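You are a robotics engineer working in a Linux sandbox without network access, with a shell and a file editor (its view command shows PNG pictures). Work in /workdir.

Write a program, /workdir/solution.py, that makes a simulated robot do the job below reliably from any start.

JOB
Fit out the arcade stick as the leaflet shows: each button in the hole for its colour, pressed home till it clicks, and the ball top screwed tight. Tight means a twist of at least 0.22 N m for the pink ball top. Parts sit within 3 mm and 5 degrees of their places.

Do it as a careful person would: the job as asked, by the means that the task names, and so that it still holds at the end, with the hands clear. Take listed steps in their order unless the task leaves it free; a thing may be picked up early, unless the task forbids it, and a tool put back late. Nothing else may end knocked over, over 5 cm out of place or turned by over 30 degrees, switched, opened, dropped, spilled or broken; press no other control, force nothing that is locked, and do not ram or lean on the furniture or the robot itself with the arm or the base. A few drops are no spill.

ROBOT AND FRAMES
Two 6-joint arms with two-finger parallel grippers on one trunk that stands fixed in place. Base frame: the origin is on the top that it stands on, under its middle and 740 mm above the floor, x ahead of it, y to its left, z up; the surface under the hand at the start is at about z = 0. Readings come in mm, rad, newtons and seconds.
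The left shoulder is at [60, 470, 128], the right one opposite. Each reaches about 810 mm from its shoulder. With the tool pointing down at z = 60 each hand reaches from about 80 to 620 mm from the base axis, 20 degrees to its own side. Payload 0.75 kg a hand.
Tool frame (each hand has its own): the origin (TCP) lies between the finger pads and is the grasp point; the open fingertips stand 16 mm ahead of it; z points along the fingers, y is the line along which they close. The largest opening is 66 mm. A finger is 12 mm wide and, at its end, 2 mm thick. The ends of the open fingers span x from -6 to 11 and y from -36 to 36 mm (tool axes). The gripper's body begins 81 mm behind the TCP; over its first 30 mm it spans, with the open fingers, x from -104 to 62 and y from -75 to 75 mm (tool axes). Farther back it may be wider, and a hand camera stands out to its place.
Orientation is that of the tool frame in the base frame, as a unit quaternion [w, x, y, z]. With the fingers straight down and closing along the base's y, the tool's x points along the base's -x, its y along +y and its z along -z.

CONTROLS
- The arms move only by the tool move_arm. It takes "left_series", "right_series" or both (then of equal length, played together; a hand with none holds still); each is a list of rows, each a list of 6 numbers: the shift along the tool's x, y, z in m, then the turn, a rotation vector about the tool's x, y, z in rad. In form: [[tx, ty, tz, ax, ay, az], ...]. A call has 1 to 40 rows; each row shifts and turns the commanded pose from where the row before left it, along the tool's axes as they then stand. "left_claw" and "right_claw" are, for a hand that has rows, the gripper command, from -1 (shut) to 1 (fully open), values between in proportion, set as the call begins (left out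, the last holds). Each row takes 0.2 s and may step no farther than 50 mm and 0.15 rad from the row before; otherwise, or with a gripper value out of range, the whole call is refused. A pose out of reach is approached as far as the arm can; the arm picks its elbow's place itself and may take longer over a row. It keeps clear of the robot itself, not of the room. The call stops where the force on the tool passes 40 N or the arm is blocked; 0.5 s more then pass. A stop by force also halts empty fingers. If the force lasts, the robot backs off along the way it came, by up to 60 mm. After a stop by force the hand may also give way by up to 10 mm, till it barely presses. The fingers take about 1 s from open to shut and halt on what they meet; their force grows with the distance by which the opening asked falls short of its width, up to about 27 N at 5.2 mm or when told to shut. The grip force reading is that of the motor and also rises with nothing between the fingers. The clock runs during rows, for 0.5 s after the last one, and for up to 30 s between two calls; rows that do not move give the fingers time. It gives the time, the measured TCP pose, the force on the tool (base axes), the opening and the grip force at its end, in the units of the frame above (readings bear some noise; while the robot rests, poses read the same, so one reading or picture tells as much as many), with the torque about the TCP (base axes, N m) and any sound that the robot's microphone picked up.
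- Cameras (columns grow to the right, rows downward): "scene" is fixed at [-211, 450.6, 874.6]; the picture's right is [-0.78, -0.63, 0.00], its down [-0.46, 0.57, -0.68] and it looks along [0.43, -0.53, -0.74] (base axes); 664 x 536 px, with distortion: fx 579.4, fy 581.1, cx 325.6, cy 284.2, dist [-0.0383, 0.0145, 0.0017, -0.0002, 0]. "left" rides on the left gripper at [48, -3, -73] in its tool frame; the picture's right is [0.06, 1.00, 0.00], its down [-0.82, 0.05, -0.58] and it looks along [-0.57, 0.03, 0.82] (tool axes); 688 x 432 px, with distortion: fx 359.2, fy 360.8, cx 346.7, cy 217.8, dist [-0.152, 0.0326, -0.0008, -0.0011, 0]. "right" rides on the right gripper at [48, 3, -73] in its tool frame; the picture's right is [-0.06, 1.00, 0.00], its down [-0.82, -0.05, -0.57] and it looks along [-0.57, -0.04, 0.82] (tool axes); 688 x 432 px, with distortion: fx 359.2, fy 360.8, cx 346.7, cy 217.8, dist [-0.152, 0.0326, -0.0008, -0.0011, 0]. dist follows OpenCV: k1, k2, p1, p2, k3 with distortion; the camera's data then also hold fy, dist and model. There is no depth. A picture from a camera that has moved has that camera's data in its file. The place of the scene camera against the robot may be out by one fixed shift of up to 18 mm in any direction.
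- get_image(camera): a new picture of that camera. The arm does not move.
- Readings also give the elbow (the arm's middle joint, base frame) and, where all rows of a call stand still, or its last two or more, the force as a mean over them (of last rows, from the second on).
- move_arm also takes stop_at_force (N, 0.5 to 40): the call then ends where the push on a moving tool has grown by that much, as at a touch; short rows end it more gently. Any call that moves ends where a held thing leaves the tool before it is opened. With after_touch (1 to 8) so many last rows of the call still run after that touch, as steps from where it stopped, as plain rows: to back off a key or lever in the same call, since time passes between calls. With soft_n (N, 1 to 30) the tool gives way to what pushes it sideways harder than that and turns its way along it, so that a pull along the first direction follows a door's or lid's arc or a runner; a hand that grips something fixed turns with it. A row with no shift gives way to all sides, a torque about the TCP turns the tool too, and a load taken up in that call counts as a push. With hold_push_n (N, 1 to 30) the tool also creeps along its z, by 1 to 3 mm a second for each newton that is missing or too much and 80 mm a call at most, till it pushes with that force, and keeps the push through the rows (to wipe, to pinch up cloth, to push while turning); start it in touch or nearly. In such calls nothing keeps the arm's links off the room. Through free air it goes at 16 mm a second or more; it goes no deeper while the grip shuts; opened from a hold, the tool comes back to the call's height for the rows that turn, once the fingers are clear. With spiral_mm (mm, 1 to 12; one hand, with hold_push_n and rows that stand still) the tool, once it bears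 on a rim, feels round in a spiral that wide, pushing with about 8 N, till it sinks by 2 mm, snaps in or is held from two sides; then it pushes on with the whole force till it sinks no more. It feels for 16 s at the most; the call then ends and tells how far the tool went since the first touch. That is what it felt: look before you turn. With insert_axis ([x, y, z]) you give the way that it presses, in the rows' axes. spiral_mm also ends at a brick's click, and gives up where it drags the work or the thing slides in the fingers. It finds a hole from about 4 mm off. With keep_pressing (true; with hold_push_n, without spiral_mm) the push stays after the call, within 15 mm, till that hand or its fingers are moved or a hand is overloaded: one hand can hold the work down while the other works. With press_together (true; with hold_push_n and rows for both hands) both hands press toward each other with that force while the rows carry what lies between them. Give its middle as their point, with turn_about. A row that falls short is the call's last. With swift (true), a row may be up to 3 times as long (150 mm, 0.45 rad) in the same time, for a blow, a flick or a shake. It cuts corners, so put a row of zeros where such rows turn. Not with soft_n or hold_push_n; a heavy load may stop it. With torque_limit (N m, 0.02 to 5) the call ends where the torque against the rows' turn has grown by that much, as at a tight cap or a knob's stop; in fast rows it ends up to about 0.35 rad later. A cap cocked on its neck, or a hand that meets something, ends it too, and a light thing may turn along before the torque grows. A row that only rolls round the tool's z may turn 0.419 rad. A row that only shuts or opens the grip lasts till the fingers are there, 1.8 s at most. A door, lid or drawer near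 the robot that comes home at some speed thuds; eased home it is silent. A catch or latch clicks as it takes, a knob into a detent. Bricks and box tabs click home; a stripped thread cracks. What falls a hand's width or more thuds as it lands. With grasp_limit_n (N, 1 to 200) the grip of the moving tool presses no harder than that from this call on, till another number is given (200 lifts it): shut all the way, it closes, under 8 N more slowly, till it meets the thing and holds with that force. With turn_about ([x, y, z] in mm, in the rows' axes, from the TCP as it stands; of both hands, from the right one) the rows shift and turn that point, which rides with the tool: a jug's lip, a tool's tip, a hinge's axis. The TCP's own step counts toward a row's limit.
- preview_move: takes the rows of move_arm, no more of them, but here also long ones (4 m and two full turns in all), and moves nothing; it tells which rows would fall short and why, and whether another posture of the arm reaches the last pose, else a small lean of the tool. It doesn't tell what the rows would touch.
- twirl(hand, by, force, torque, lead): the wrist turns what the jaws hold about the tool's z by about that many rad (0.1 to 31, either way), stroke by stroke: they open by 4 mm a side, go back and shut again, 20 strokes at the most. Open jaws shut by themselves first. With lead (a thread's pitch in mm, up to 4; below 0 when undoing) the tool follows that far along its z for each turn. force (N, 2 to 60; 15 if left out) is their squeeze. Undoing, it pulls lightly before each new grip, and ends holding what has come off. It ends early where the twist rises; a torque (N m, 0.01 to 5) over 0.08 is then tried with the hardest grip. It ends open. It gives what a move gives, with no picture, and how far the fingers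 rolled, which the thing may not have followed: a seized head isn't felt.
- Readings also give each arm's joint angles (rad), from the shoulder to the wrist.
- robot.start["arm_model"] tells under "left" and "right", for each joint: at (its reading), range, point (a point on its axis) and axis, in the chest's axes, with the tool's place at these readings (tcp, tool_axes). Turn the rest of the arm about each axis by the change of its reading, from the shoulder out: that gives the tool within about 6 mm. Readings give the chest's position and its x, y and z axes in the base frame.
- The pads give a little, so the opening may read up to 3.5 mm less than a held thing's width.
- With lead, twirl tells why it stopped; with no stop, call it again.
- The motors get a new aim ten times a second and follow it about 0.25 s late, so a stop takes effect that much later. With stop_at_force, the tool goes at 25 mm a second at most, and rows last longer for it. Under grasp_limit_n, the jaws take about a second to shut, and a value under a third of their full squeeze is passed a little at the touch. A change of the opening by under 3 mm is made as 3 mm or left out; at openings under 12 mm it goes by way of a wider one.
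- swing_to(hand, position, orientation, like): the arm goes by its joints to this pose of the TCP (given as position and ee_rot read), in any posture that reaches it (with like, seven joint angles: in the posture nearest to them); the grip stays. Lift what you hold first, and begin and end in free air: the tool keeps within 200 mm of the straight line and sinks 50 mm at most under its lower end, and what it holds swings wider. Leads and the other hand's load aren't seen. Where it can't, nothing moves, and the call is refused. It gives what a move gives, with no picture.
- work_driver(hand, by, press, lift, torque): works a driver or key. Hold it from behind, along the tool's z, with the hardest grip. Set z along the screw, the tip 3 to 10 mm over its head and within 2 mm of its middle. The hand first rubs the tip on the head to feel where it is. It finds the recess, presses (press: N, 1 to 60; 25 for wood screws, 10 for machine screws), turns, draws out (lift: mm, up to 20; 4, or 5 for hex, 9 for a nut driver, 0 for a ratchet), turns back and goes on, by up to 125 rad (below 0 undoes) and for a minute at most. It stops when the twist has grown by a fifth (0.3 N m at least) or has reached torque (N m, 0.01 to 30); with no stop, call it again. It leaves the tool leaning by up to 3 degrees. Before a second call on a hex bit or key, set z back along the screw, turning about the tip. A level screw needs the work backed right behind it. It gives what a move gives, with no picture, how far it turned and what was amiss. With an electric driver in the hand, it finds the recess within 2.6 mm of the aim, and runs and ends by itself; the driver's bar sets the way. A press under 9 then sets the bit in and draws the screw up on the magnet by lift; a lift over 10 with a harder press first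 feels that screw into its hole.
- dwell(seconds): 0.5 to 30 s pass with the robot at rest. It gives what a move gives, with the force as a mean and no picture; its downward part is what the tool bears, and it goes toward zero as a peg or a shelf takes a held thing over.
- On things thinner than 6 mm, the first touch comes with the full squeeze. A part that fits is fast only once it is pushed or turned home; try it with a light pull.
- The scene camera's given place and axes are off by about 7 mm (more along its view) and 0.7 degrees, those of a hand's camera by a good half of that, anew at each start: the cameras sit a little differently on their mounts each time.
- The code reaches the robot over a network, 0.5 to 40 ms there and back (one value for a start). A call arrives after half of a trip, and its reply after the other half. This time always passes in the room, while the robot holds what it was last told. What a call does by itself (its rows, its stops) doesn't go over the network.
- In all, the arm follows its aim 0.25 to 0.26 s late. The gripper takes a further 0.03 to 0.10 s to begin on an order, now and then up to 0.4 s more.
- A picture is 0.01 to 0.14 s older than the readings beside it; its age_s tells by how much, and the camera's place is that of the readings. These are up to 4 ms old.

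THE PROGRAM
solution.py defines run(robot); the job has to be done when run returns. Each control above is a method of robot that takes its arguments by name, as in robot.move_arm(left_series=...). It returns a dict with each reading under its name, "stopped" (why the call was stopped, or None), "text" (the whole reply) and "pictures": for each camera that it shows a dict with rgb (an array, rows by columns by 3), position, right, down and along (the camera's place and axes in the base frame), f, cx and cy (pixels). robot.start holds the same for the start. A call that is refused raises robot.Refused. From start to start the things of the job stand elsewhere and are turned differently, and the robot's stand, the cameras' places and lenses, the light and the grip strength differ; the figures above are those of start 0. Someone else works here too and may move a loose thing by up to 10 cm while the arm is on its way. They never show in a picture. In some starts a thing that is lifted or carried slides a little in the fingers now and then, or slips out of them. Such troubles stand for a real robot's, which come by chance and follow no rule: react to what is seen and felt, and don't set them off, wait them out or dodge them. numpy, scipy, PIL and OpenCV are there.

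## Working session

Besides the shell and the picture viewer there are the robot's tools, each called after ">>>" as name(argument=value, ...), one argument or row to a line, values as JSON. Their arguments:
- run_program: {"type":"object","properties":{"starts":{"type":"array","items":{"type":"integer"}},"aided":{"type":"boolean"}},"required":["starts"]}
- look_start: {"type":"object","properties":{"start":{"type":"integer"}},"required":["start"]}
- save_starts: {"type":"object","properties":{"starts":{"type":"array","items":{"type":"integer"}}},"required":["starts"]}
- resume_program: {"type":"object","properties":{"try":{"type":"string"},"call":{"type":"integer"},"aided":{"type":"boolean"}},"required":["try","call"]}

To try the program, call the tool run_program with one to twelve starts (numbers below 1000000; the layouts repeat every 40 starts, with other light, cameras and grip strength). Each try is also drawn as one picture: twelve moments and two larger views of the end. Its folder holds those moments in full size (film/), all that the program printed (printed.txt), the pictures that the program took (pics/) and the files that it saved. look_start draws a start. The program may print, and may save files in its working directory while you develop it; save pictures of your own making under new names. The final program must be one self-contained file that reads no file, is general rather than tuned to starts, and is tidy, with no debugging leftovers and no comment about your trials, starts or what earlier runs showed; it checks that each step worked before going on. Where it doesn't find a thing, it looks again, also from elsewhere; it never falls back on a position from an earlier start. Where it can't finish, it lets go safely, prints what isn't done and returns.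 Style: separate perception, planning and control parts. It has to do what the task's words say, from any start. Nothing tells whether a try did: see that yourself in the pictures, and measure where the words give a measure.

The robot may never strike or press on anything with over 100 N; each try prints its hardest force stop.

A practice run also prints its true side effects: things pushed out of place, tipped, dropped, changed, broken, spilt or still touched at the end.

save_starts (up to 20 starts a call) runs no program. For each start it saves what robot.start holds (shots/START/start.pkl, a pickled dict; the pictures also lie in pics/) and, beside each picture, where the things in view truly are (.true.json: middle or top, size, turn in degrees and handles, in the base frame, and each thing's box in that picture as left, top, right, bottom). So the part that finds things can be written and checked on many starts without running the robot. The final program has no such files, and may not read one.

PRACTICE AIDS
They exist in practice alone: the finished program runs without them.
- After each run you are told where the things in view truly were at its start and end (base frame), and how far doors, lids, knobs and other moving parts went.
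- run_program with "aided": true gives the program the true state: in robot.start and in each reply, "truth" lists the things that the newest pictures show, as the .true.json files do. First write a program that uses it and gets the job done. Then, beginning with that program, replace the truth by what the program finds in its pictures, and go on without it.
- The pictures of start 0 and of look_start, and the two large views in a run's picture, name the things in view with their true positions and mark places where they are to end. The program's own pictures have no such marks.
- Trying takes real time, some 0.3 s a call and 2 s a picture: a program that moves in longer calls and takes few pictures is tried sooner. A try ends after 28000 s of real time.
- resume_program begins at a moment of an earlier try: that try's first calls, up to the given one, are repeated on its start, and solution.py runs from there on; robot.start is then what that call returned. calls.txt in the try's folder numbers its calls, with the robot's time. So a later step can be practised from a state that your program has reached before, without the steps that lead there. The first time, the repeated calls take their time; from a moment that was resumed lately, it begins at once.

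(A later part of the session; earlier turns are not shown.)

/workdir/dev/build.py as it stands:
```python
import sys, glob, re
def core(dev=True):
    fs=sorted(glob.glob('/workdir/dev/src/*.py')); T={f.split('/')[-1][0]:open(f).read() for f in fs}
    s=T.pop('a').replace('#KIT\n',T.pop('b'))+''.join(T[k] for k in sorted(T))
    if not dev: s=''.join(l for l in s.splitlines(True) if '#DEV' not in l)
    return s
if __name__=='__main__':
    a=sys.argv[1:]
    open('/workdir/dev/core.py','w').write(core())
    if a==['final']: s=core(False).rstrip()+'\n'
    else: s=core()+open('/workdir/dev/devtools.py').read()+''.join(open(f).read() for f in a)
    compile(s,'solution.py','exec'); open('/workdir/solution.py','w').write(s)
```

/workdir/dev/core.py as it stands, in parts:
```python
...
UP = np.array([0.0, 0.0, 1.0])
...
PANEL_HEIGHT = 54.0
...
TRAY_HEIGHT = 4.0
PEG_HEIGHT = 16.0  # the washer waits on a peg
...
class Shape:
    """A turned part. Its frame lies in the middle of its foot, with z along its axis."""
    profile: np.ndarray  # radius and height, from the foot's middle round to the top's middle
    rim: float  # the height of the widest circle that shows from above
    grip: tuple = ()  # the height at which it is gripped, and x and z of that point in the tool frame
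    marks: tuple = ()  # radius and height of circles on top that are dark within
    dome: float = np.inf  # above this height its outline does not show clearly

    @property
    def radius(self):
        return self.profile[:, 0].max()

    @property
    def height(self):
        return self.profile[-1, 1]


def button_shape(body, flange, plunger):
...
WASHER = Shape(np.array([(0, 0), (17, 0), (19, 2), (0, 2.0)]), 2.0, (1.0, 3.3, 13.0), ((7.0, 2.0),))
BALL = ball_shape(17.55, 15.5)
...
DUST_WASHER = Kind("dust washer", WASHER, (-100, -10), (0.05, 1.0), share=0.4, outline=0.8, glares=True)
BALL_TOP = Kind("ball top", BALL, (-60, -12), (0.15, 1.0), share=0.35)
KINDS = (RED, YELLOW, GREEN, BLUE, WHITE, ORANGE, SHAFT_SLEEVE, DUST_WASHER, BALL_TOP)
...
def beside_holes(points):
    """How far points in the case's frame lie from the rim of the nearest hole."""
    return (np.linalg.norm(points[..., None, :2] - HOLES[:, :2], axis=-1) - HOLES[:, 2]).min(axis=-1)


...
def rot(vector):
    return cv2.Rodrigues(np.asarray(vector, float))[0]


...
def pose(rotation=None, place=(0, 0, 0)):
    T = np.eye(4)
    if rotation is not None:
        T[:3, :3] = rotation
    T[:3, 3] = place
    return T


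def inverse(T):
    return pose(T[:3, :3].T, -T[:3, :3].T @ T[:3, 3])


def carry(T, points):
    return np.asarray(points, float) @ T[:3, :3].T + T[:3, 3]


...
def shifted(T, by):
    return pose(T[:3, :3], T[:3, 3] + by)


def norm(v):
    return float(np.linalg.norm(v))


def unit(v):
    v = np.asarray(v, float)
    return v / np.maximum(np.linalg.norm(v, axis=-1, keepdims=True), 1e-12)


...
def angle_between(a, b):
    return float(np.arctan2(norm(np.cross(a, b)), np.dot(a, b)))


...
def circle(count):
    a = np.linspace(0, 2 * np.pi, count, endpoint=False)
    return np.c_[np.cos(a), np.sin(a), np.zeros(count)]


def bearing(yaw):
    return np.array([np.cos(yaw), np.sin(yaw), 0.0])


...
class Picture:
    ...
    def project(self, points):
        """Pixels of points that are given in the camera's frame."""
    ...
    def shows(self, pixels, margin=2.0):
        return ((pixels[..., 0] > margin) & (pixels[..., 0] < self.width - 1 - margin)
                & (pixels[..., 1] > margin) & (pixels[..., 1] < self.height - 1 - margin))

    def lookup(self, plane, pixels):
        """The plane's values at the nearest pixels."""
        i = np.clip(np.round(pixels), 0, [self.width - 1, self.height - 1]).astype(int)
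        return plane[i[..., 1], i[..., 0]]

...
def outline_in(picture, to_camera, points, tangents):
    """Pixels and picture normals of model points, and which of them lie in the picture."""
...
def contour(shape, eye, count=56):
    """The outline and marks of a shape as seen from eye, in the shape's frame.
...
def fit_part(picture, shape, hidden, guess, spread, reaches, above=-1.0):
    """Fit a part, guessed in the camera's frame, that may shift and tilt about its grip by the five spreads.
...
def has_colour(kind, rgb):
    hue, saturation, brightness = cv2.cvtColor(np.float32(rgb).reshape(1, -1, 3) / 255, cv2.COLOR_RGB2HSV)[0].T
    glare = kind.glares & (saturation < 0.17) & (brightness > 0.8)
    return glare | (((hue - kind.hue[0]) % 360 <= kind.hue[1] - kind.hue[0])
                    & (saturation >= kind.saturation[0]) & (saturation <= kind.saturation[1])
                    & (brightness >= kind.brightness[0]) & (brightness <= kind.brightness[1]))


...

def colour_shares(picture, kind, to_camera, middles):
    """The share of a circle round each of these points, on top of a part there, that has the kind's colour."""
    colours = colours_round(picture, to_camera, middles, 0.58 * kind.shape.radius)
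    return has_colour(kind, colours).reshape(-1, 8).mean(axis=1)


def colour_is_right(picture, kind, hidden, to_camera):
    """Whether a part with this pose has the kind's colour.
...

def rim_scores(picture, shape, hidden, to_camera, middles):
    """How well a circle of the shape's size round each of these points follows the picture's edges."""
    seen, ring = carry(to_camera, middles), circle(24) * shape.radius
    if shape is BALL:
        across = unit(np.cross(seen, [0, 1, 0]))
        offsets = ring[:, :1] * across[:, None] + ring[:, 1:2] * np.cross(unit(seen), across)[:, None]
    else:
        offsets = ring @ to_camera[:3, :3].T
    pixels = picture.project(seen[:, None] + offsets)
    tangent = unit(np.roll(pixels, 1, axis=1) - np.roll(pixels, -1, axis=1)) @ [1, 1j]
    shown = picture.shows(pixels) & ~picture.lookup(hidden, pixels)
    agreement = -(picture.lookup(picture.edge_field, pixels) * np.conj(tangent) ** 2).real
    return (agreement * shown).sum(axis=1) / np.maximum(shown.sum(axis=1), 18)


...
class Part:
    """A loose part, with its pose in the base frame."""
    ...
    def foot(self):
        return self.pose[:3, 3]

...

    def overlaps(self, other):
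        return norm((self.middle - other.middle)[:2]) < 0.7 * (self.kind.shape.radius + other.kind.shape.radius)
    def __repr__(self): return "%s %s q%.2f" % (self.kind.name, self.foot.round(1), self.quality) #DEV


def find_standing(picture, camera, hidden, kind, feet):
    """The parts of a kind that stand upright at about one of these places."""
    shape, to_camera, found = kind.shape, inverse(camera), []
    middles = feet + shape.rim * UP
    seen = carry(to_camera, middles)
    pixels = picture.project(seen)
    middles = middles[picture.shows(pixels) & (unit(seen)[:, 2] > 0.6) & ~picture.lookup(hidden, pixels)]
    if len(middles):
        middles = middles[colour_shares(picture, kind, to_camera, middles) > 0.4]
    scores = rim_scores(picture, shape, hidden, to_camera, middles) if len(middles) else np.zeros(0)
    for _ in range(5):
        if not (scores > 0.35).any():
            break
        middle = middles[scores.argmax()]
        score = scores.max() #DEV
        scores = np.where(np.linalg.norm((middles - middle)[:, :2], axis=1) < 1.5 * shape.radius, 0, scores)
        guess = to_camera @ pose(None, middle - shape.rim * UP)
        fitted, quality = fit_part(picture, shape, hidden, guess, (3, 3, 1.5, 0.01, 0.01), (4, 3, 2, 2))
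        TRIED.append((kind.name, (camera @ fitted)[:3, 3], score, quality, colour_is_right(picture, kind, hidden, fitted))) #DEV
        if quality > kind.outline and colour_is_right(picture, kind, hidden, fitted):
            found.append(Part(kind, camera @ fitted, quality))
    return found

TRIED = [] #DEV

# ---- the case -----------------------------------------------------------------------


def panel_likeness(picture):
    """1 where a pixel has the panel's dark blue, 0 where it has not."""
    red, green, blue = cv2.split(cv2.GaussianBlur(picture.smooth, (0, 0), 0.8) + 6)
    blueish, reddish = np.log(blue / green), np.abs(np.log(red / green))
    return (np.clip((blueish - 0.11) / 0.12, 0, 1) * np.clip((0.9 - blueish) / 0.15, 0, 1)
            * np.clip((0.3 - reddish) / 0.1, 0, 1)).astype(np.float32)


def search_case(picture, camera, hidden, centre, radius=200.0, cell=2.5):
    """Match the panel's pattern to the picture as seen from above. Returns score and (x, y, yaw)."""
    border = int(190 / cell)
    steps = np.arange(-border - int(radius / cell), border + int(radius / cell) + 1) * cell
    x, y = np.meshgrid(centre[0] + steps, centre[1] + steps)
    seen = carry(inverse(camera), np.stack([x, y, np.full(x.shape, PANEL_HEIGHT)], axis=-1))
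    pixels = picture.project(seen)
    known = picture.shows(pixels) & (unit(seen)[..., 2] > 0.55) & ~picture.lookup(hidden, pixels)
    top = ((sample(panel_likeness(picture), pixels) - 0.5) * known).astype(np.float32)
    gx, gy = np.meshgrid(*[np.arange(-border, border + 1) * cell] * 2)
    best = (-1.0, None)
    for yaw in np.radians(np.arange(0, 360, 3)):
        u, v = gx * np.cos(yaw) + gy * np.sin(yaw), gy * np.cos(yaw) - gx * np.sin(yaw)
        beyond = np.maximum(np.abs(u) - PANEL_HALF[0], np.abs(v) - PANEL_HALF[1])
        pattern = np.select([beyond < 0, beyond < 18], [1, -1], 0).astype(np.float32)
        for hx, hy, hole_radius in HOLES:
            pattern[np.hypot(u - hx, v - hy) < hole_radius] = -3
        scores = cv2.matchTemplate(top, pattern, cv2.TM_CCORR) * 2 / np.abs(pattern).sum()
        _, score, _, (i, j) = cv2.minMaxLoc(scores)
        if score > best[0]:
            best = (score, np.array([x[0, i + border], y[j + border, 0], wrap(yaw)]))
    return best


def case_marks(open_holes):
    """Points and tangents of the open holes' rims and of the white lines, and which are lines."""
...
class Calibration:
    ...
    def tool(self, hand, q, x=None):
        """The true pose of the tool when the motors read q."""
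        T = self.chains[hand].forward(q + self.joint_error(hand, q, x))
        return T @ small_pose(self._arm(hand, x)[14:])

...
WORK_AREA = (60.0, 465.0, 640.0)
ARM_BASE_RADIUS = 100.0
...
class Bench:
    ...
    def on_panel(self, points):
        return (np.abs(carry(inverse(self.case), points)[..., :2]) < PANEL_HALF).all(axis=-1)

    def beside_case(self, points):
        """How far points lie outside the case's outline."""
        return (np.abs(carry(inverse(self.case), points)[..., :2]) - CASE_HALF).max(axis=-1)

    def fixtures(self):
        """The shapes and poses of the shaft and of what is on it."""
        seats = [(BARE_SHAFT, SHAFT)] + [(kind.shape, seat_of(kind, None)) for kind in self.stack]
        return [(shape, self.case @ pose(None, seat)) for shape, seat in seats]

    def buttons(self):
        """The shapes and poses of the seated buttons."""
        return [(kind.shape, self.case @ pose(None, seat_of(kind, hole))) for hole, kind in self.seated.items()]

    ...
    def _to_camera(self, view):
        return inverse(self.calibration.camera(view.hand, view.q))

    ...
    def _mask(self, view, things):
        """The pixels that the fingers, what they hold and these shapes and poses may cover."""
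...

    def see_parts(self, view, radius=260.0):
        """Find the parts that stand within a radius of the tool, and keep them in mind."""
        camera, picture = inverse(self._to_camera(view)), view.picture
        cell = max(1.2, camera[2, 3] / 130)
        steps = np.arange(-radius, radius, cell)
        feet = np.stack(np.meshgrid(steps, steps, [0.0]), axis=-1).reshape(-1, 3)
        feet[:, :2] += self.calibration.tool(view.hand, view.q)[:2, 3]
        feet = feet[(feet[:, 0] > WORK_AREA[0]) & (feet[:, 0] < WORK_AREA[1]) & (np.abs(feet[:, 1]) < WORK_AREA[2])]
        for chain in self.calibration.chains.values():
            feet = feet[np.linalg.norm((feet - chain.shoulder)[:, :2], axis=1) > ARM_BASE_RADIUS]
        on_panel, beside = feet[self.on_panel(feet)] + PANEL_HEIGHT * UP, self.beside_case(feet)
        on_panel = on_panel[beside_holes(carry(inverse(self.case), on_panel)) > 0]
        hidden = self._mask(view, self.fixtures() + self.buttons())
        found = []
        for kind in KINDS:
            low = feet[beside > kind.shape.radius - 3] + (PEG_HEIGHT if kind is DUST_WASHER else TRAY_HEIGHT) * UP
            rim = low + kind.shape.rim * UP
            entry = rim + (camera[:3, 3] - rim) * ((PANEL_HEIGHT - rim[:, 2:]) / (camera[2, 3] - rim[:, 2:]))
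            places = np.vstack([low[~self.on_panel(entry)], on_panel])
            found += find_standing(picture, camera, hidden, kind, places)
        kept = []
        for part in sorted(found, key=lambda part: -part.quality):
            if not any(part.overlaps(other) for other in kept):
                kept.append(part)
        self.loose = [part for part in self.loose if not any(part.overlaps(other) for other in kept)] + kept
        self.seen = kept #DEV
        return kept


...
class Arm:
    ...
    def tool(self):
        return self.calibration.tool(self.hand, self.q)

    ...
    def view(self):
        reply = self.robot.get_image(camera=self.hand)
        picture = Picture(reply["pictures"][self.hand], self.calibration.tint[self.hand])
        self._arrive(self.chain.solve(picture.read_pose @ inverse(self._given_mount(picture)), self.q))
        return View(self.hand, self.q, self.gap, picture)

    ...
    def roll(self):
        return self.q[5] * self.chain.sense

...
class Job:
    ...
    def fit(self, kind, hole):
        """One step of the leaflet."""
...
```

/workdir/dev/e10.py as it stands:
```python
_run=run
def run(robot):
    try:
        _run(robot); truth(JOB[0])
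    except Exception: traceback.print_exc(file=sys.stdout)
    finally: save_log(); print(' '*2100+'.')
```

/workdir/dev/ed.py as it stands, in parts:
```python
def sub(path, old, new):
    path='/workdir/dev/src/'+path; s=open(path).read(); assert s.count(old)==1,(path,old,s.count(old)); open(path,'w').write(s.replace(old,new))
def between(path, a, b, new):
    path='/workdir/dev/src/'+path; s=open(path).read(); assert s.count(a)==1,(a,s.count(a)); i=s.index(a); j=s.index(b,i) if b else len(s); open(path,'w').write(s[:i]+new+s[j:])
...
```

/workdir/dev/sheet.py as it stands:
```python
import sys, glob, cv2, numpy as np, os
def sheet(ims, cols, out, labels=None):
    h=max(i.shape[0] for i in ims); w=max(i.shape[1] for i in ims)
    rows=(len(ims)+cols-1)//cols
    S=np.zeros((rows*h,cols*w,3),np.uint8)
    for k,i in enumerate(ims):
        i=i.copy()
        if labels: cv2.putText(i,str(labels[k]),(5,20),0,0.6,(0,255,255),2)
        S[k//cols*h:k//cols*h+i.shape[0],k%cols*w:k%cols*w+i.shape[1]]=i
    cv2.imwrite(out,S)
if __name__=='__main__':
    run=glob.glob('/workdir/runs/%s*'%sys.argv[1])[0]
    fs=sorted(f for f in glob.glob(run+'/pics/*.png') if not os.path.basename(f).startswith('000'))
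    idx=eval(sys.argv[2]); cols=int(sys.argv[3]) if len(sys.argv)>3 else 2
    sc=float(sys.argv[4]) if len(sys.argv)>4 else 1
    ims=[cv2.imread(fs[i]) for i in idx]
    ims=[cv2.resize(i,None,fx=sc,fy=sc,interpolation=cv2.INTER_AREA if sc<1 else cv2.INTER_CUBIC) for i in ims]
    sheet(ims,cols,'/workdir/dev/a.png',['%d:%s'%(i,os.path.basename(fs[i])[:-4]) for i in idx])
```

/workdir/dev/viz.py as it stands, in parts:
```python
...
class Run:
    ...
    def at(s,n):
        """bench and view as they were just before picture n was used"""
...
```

View /workdir/dev/a.png

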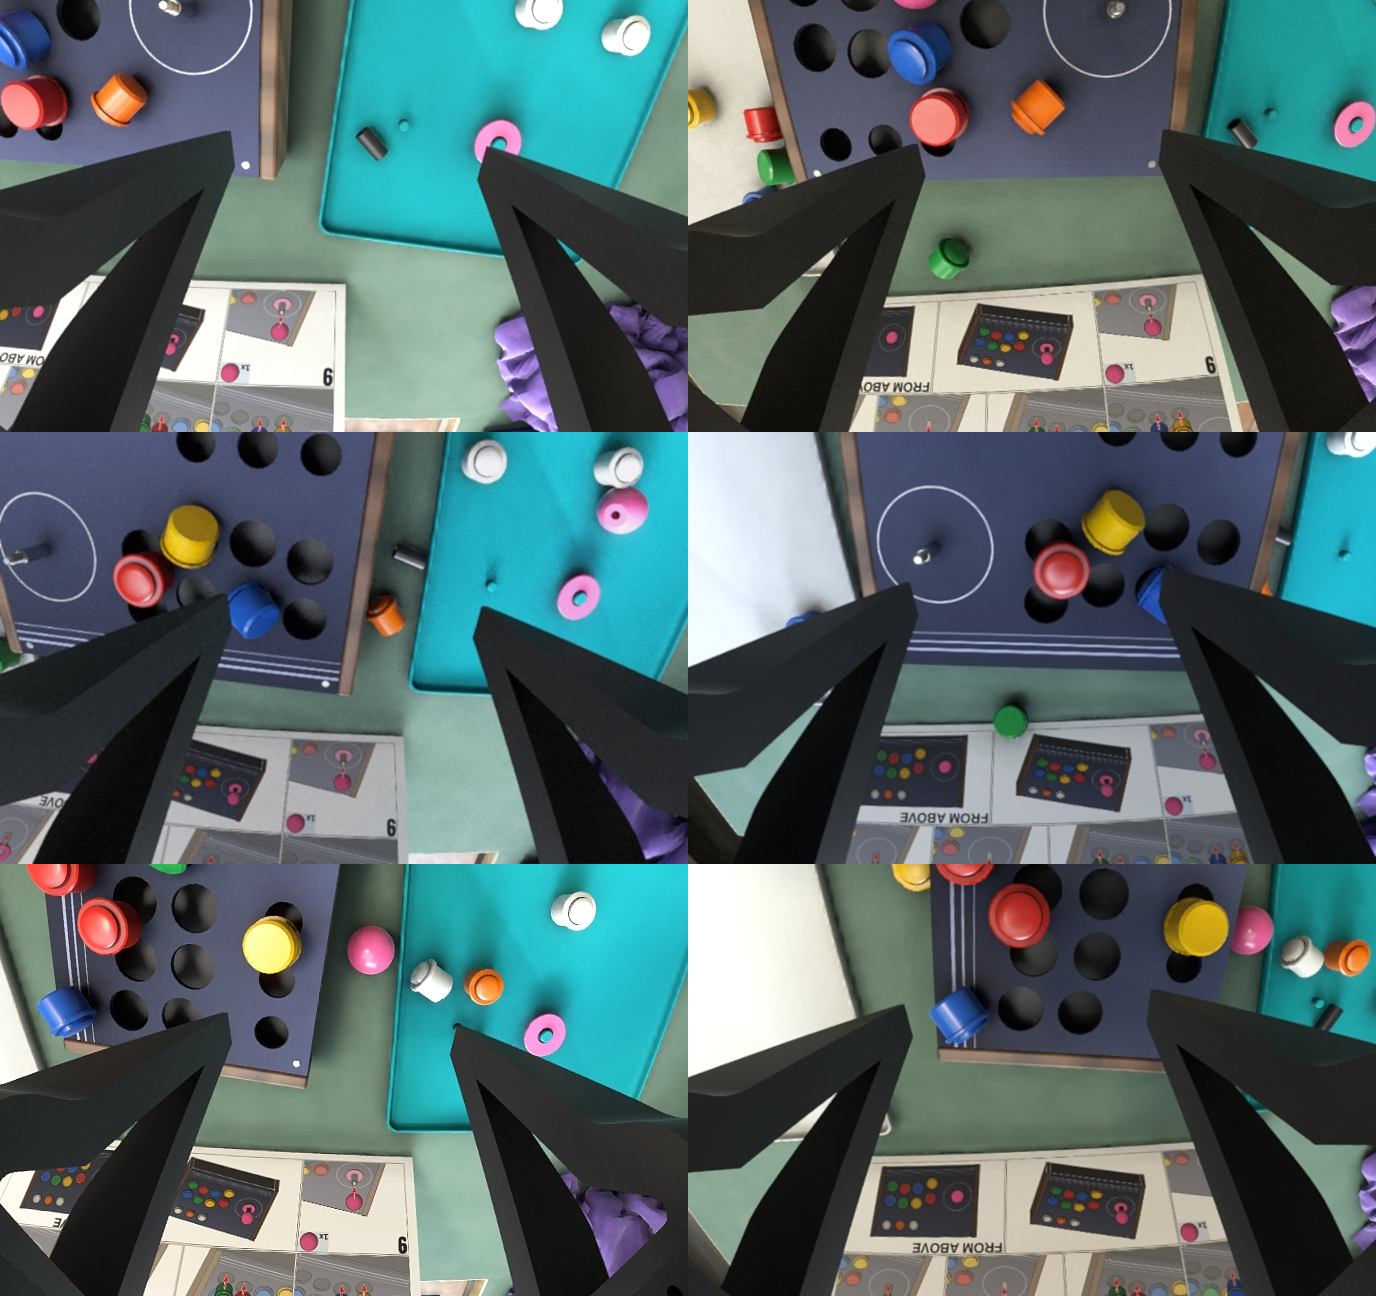

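```bash
cd /workdir/dev && cat ed.py; cat ph.py | head -40; sed -n 1,400p src/e_case.py | grep -n "def \|^class " ; python3 - <<'E'
import sys; sys.path.insert(0,'/workdir/dev')
from viz import *
R=Run('034_start4'); print(R.chains['left'].limits, R.chains['left'].span, R.chains['left'].hand_length)
n=sorted(R.L['truth'])[0]; print(R.L['truth'][n][:3])
E
```

```text
def sub(path, old, new):
    path='/workdir/dev/src/'+path; s=open(path).read(); assert s.count(old)==1,(path,old,s.count(old)); open(path,'w').write(s.replace(old,new))
def between(path, a, b, new):
    path='/workdir/dev/src/'+path; s=open(path).read(); assert s.count(a)==1,(a,s.count(a)); i=s.index(a); j=s.index(b,i) if b else len(s); open(path,'w').write(s[:i]+new+s[j:])
B,C,D,E_,F,G,H,I='b_kit.py c_vision.py d_parts.py e_case.py f_bench.py g_plan.py h_arm.py i_job.py'.split()
"""real and false sightings in stored runs"""
import sys,json,os,re; sys.path.insert(0,'/workdir/dev')
from viz import *
import core
from multiprocessing import Pool
def one(run):
    cv2.setNumThreads(1)
    R=Run(run); s=int(run.split('start')[1]); real=[]
    for cam in ('scene','left','right'):
        f='/workdir/shots/%d/pics/000_%s.true.json'%(s if os.path.exists('/workdir/shots/%d'%s) else s%40,cam)
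        t=json.load(open(f)); t=t['things'] if isinstance(t,dict) and 'things' in t else t
        for x in t: real.append((x['name'].replace(' arcade','').replace('pink ',''),np.array(x['centre'])))
    txt=open(R.dir+'/printed.txt').read(); ns=[]
    for m in re.finditer(r'\[(\d+) \d+s\] hover ([a-z ]+) \[([^\]]*)\]',txt): real.append((m[2],np.array(m[3].split(),float))); ns.append((int(m[1]),130))
    ns+=[(int(m[1]),260) for m in re.finditer(r'\[(\d+) \d+s\] survey',txt)]
    out=[]
    for n,rad in sorted(ns):
        if n not in R.views: continue
        b,v=R.at(n); hidden=b._mask(v,b.fixtures()+b.buttons()); tc=b._to_camera(v)
        for p in b.see_parts(v,rad):
            pts=contour(p.kind.shape,inverse(tc@p.pose)[:3,3])[0]; px=v.picture.project(carry(tc@p.pose,pts))
            shown=(v.picture.shows(px,4)&~v.picture.lookup(hidden,px)).mean()
            d=min([norm((c-p.foot)[:2]) for k,c in real if k==p.kind.name]+[999])
            out.append((run,n,rad,p.kind.name,p.foot.copy(),p.quality,shown,d))
    return out
if __name__=='__main__':
    runs=[d.split('/')[-1] for a in sys.argv[1:] for d in sorted(glob.glob('/workdir/runs/%s*'%a))]
    with Pool(2) as P: res=sum(P.map(one,runs,1),[])
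    pickle.dump(res,open('/workdir/dev/ph.pkl','wb'))
4:def panel_likeness(picture):
12:def search_case(picture, camera, hidden, centre, radius=200.0, cell=2.5):
36:def case_marks(open_holes):
46:def case_edges(picture, seated, hidden, to_camera, reach):
68:class Calibration:
80:    def __init__(self, chains):
89:    def _arm(self, hand, x):
92:    def case(self, x=None):
96:    def mount(self, hand, x=None):
100:    def joint_error(self, hand, q, x=None):
105:    def tool(self, hand, q, x=None):
110:    def camera(self, hand, q, x=None):
113:    def motors_for(self, hand, target, seed):
119:    def moved(self, hand, distance):
127:    def _put_case(self, x, y, yaw):
133:    def loosen_case(self, shift):
137:    def _fit(self, picture, place, find_edges, guess, reaches, least, share):
146:    def meet_camera(self, hand, picture, gap):
153:    def see_fingers(self, hand, picture, gap, guess=None):
158:    def see_case(self, hand, q, picture, seated, hidden, reaches, guess=None):
163:    def find_case(self, hand, q, picture, seated, hidden):
[[-3.05  3.05]
 [-1.82  1.22]
 [ 0.03  3.11]
 [-3.05  3.05]
 [-1.83  2.2 ]
 [-3.05  3.05]] 605.8913566163988 199.7096642628994
[{'name': 'arcade stick case', 'centre': [309.0, -57.0, 44.0], 'size': [280.0, 192.0, 88.0], 'yaw': 85.0, 'tilt': 0, 'foot_top_z': [0.0, 89.0]}, {'name': 'shaft sleeve', 'centre': [319.0, 114.0, 6.0], 'size': [13.0, 13.0, 25.0], 'yaw': -19.0, 'tilt': 90, 'foot_top_z': [-2.0, 15.0]}, {'name': 'dust washer', 'centre': [340.0, 258.0, 17.0], 'size': [38.0, 38.0, 2.0], 'yaw': -92.0, 'tilt': 0, 'foot_top_z': [16.0, 18.0]}]
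```

```bash
cd /workdir/dev && python3 - <<'E'
from ed import *
sub(D,'''def rim_scores(picture, shape, hidden, to_camera, middles):
    """How well a circle of the shape's size round each of these points follows the picture's edges."""
    seen, ring = carry(to_camera, middles), circle(24) * shape.radius
    if shape is BALL:
        across = unit(np.cross(seen, [0, 1, 0]))
        offsets = ring[:, :1] * across[:, None] + ring[:, 1:2] * np.cross(unit(seen), across)[:, None]
    else:
        offsets = ring @ to_camera[:3, :3].T
    pixels = picture.project(seen[:, None] + offsets)
    tangent = unit(np.roll(pixels, 1, axis=1) - np.roll(pixels, -1, axis=1)) @ [1, 1j]
    shown = picture.shows(pixels) & ~picture.lookup(hidden, pixels)
    agreement = -(picture.lookup(picture.edge_field, pixels) * np.conj(tangent) ** 2).real
    return (agreement * shown).sum(axis=1) / np.maximum(shown.sum(axis=1), 18)
''','''def facing_circles(seen, radius, count):
    """Circles that face the camera, round points in its frame."""
    ring, across = circle(count) * radius, unit(np.cross(seen, [0, 1, 0]))
    return seen[:, None] + ring[:, :1] * across[:, None] + ring[:, 1:2] * np.cross(unit(seen), across)[:, None]


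def outline_scores(picture, hidden, pixels, normals):
    """How well each row of pixels, with these normals, follows the picture's edges."""
    shown = picture.shows(pixels) & ~picture.lookup(hidden, pixels)
    agreement = (picture.lookup(picture.edge_field, pixels) * (normals @ [1, -1j]) ** 2).real
    return (agreement * shown).sum(axis=1) / np.maximum(shown.sum(axis=1), 0.75 * pixels.shape[1])


def rim_scores(picture, shape, hidden, to_camera, middles):
    """How well a circle of the shape's size round each of these points follows the picture's edges."""
    seen, level = carry(to_camera, middles), shape.radius * circle(24) @ to_camera[:3, :3].T
    pixels = picture.project(facing_circles(seen, shape.radius, 24) if shape is BALL else seen[:, None] + level)
    tangents = unit(np.roll(pixels, 1, axis=1) - np.roll(pixels, -1, axis=1))
    return outline_scores(picture, hidden, pixels, tangents[..., ::-1] * [1, -1])


def in_sight(picture, hidden, to_camera, points):
    """Those of the points that the picture shows."""
    seen = carry(to_camera, points)
    pixels = picture.project(seen)
    return points[picture.shows(pixels) & (unit(seen)[:, 2] > 0.6) & ~picture.lookup(hidden, pixels)]
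''')
sub(D,'''    middles = feet + shape.rim * UP
    seen = carry(to_camera, middles)
    pixels = picture.project(seen)
    middles = middles[picture.shows(pixels) & (unit(seen)[:, 2] > 0.6) & ~picture.lookup(hidden, pixels)]
''','''    middles = in_sight(picture, hidden, to_camera, feet + shape.rim * UP)
''')
sub(D,'''    def overlaps(self, other):''','''    @property
    def tilt(self):
        return angle_between(self.pose[:3, 2], UP)

    @property
    def stands(self):
        return self.tilt < 0.35

    def overlaps(self, other):''')
sub(D,'''self.foot.round(1), self.quality) #DEV''','''self.foot.round(1), self.quality) + ("" if self.stands else " FALLEN %d axis %s" % (np.degrees(self.tilt), self.pose[:3, 2].round(2))) #DEV''')
sub(D,'''    return found

TRIED''','''    return found


def blob_scores(picture, kind, to_camera, middles):
    """How clearly a spot of the kind's colour and size stands out at each of these points."""
    shape, seen = kind.shape, carry(to_camera, middles)
    inside, outside = (picture.lookup(picture.smooth, picture.project(facing_circles(seen, radius, 12)))
                       for radius in (0.6 * shape.radius, np.hypot(shape.radius, shape.height / 2) + 1))
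    contrast = np.linalg.norm(np.sqrt(outside) - np.sqrt(np.median(inside, axis=1))[:, None], axis=2)
    return has_colour(kind, inside).reshape(-1, 12).mean(axis=1) * np.minimum(contrast / 2.5, 1).mean(axis=1)


def ways_to_lie(picture, shape, hidden, to_camera, middles):
    """Poses, in the camera's frame, of a part with its middle at one of these close points. The likeliest are first."""
    centre, guesses = middles.mean(axis=0), []
    shifts = picture.project(carry(to_camera, middles)) - picture.project(carry(to_camera, centre))
    for tilt, count in ((0.0, 1), (0.73, 12), (1.5, 24), (2.13, 16), (2.55, 10), (np.pi, 1)):
        for yaw in 2 * np.pi * np.arange(count) / count:
            T = pose(rot(tilt * bearing(yaw)), centre) @ pose(None, -shape.height / 2 * UP)
            points, tangents, _ = contour(shape, inverse(to_camera @ T)[:3, 3], 32)
            pixels, normals, _ = outline_in(picture, to_camera @ T, points, tangents)
            scores = outline_scores(picture, hidden, pixels + shifts[:, None], normals)
            guesses.append((scores.max(), to_camera @ shifted(T, middles[scores.argmax()] - centre)))
    return [T for _, T in sorted(guesses, key=lambda guess: -guess[0])]


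def find_fallen(picture, camera, hidden, kind, middles):
    """The parts of a kind that lie in any way with their middle at about one of these places."""
    shape, to_camera, found = kind.shape, inverse(camera), []
    middles = in_sight(picture, hidden, to_camera, middles)
    scores = blob_scores(picture, kind, to_camera, middles) if len(middles) else np.zeros(0)
    for _ in range(3):
        if not (scores > 0.5).any():
            break
        score = scores.max() #DEV
        apart = np.linalg.norm(middles - middles[scores.argmax()], axis=1)
        scores = np.where(apart < 20, 0, scores)
        fits = [fit_part(picture, shape, hidden, guess, (3, 3, 3, 0.2, 0.2), (5, 3, 2, 2))
                for guess in ways_to_lie(picture, shape, hidden, to_camera, middles[apart < 9])[:8]]
        fitted, quality = max(fits, key=lambda fit: fit[1])
        TRIED.append((kind.name, Part(kind, camera @ fitted, quality), score, [Part(kind, camera @ f, q) for f, q in fits], colour_is_right(picture, kind, hidden, fitted))) #DEV
        if quality > 0.75 and colour_is_right(picture, kind, hidden, fitted):
            found.append(Part(kind, camera @ fitted, quality))
    return found

TRIED''')
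between(F,'''    def see_parts(self''',None,'''    def _places(self, view, radius, shape, height):
        """Where about the tool a part could be seen: points at a height over the table or over the panel."""
        camera = inverse(self._to_camera(view))[:3, 3]
        steps = np.arange(-radius, radius, max(1.2, camera[2] / 130))
        grid = np.stack(np.meshgrid(steps, steps, [0.0]), axis=-1).reshape(-1, 3)
        grid[:, :2] += self.calibration.tool(view.hand, view.q)[:2, 3]
        grid = grid[(grid[:, 0] > WORK_AREA[0]) & (grid[:, 0] < WORK_AREA[1]) & (np.abs(grid[:, 1]) < WORK_AREA[2])]
        for chain in self.calibration.chains.values():
            grid = grid[np.linalg.norm((grid - chain.shoulder)[:, :2], axis=1) > ARM_BASE_RADIUS]
        low = grid[self.beside_case(grid) > shape.radius - 3]
        low[:, 2] = (PEG_HEIGHT if shape is WASHER else TRAY_HEIGHT) + height
        entry = low + (camera - low) * ((PANEL_HEIGHT - low[:, 2:]) / (camera[2] - low[:, 2:]))
        return np.vstack([low[~self.on_panel(entry)], grid[self.on_panel(grid)] + (PANEL_HEIGHT + height) * UP])

    def see_parts(self, view, radius=260.0, wanted=None):
        """Find the parts that stand within a radius of the tool, and keep them in mind.

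        Parts of the wanted kind are also found where they have fallen over.
        """
        camera, hidden = inverse(self._to_camera(view)), self._mask(view, self.fixtures() + self.buttons())
        found = []
        for kind in KINDS:
            rims = self._places(view, radius, kind.shape, kind.shape.rim)
            rims = rims[beside_holes(carry(inverse(self.case), rims)) > 0]
            found += find_standing(view.picture, camera, hidden, kind, rims)
        if wanted not in (None, DUST_WASHER, BALL_TOP):
            middles = self._places(view, radius, wanted.shape, min(wanted.shape.radius, 13))
            self.fallen = find_fallen(view.picture, camera, hidden, wanted, middles) #DEV
        kept = []
        for part in sorted(found, key=lambda part: -part.quality):
            if not any(part.overlaps(other) for other in kept):
                kept.append(part)
        self.loose = [part for part in self.loose if not any(part.overlaps(other) for other in kept)] + kept
        self.seen = kept #DEV
        return kept


''')
sub(D,'''def find_standing(picture, camera, hidden, kind, feet):
    """The parts of a kind that stand upright at about one of these places."""''','''def find_standing(picture, camera, hidden, kind, middles):
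    """The parts of a kind that stand upright with the middle of their rim at about one of these places."""''')
sub(D,"feet + shape.rim * UP)","middles)")
E
python3 build.py e10.py; cat > fa.py <<'E'
"""fallen parts in drop runs"""
import sys,time; sys.path.insert(0,'/workdir/dev')
from viz import *
import core
from multiprocessing import Pool
def one(a):
    cv2.setNumThreads(1)
    run,n=a; R=Run(run); b,v=R.at(n); out=[]
    tr=[(t['name'].replace(' arcade','').replace('pink ',''),np.array(t['centre']),t['tilt']) for m in R.L['truth'].values() for t in m]
    tr=list({(k,tuple(c)):(k,c,t) for k,c,t in tr}.values())
    camera,hidden=inverse(b._to_camera(v)),b._mask(v,b.fixtures()+b.buttons())
    standing=b.see_parts(v)
    for kind in KINDS[:7]:
        core.TRIED.clear(); t=time.time()
        find_fallen(v.picture,camera,hidden,kind,b._places(v,260,kind.shape,min(kind.shape.radius,13)))
        for _,p,score,fits,ok in core.TRIED:
            k,c,tilt=min([x for x in tr if x[0]==kind.name],key=lambda x:norm(x[1]-p.middle))
            st=[s for s in standing if s.overlaps(p)]
            out.append((run,n,kind.name,p,score,fits,ok,c,tilt,st[0] if st else None,time.time()-t))
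    return out
if __name__=='__main__':
    jobs=[(r,n) for r in sys.argv[1:] for n in sorted(Run(r).L['truth'])[:10]]
    with Pool(2) as P: res=sum(P.map(one,jobs,1),[])
    pickle.dump(res,open('/workdir/dev/fa.pkl','wb'))
    for run,n,k,p,score,fits,ok,c,tilt,st,t in sorted(res,key=lambda r:(r[0],r[2],tuple(r[7]))):
        e=p.middle-c
        if (norm(e)<20 and tilt>10) or (p.quality>0.7 and ok and not p.stands):
            print(run[-1],n,k[:12].ljust(12),'s%.2f q%.2f'%(score,p.quality),'ok' if ok else '--','tilt %3d/%3d'%(np.degrees(p.tilt),tilt),e.round(),'st q%.2f'%st.quality if st else '')
    print(np.mean([r[-1] for r in res]))
E
time python3 fa.py 034_start1 034_start4 034_start7
```

```text
multiprocessing.pool.RemoteTraceback: 
"""
Traceback (most recent call last):
  File "/workdir/dev/fa.py", line 9, in one
    tr=[(t['name'].replace(' arcade','').replace('pink ',''),np.array(t['centre']),t['tilt']) for m in R.L['truth'].values() for t in m]
                                                                                   ~^^^^^^^^
KeyError: 'tilt'
"""

The above exception was the direct cause of the following exception:

Traceback (most recent call last):
  File "/workdir/dev/fa.py", line 23, in <module>
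    with Pool(2) as P: res=sum(P.map(one,jobs,1),[])
                               ~~~~~^^^^^^^^^^^^
KeyError: 'tilt'

real	0m33.863s
user	1m3.487s
sys	0m1.379s
```

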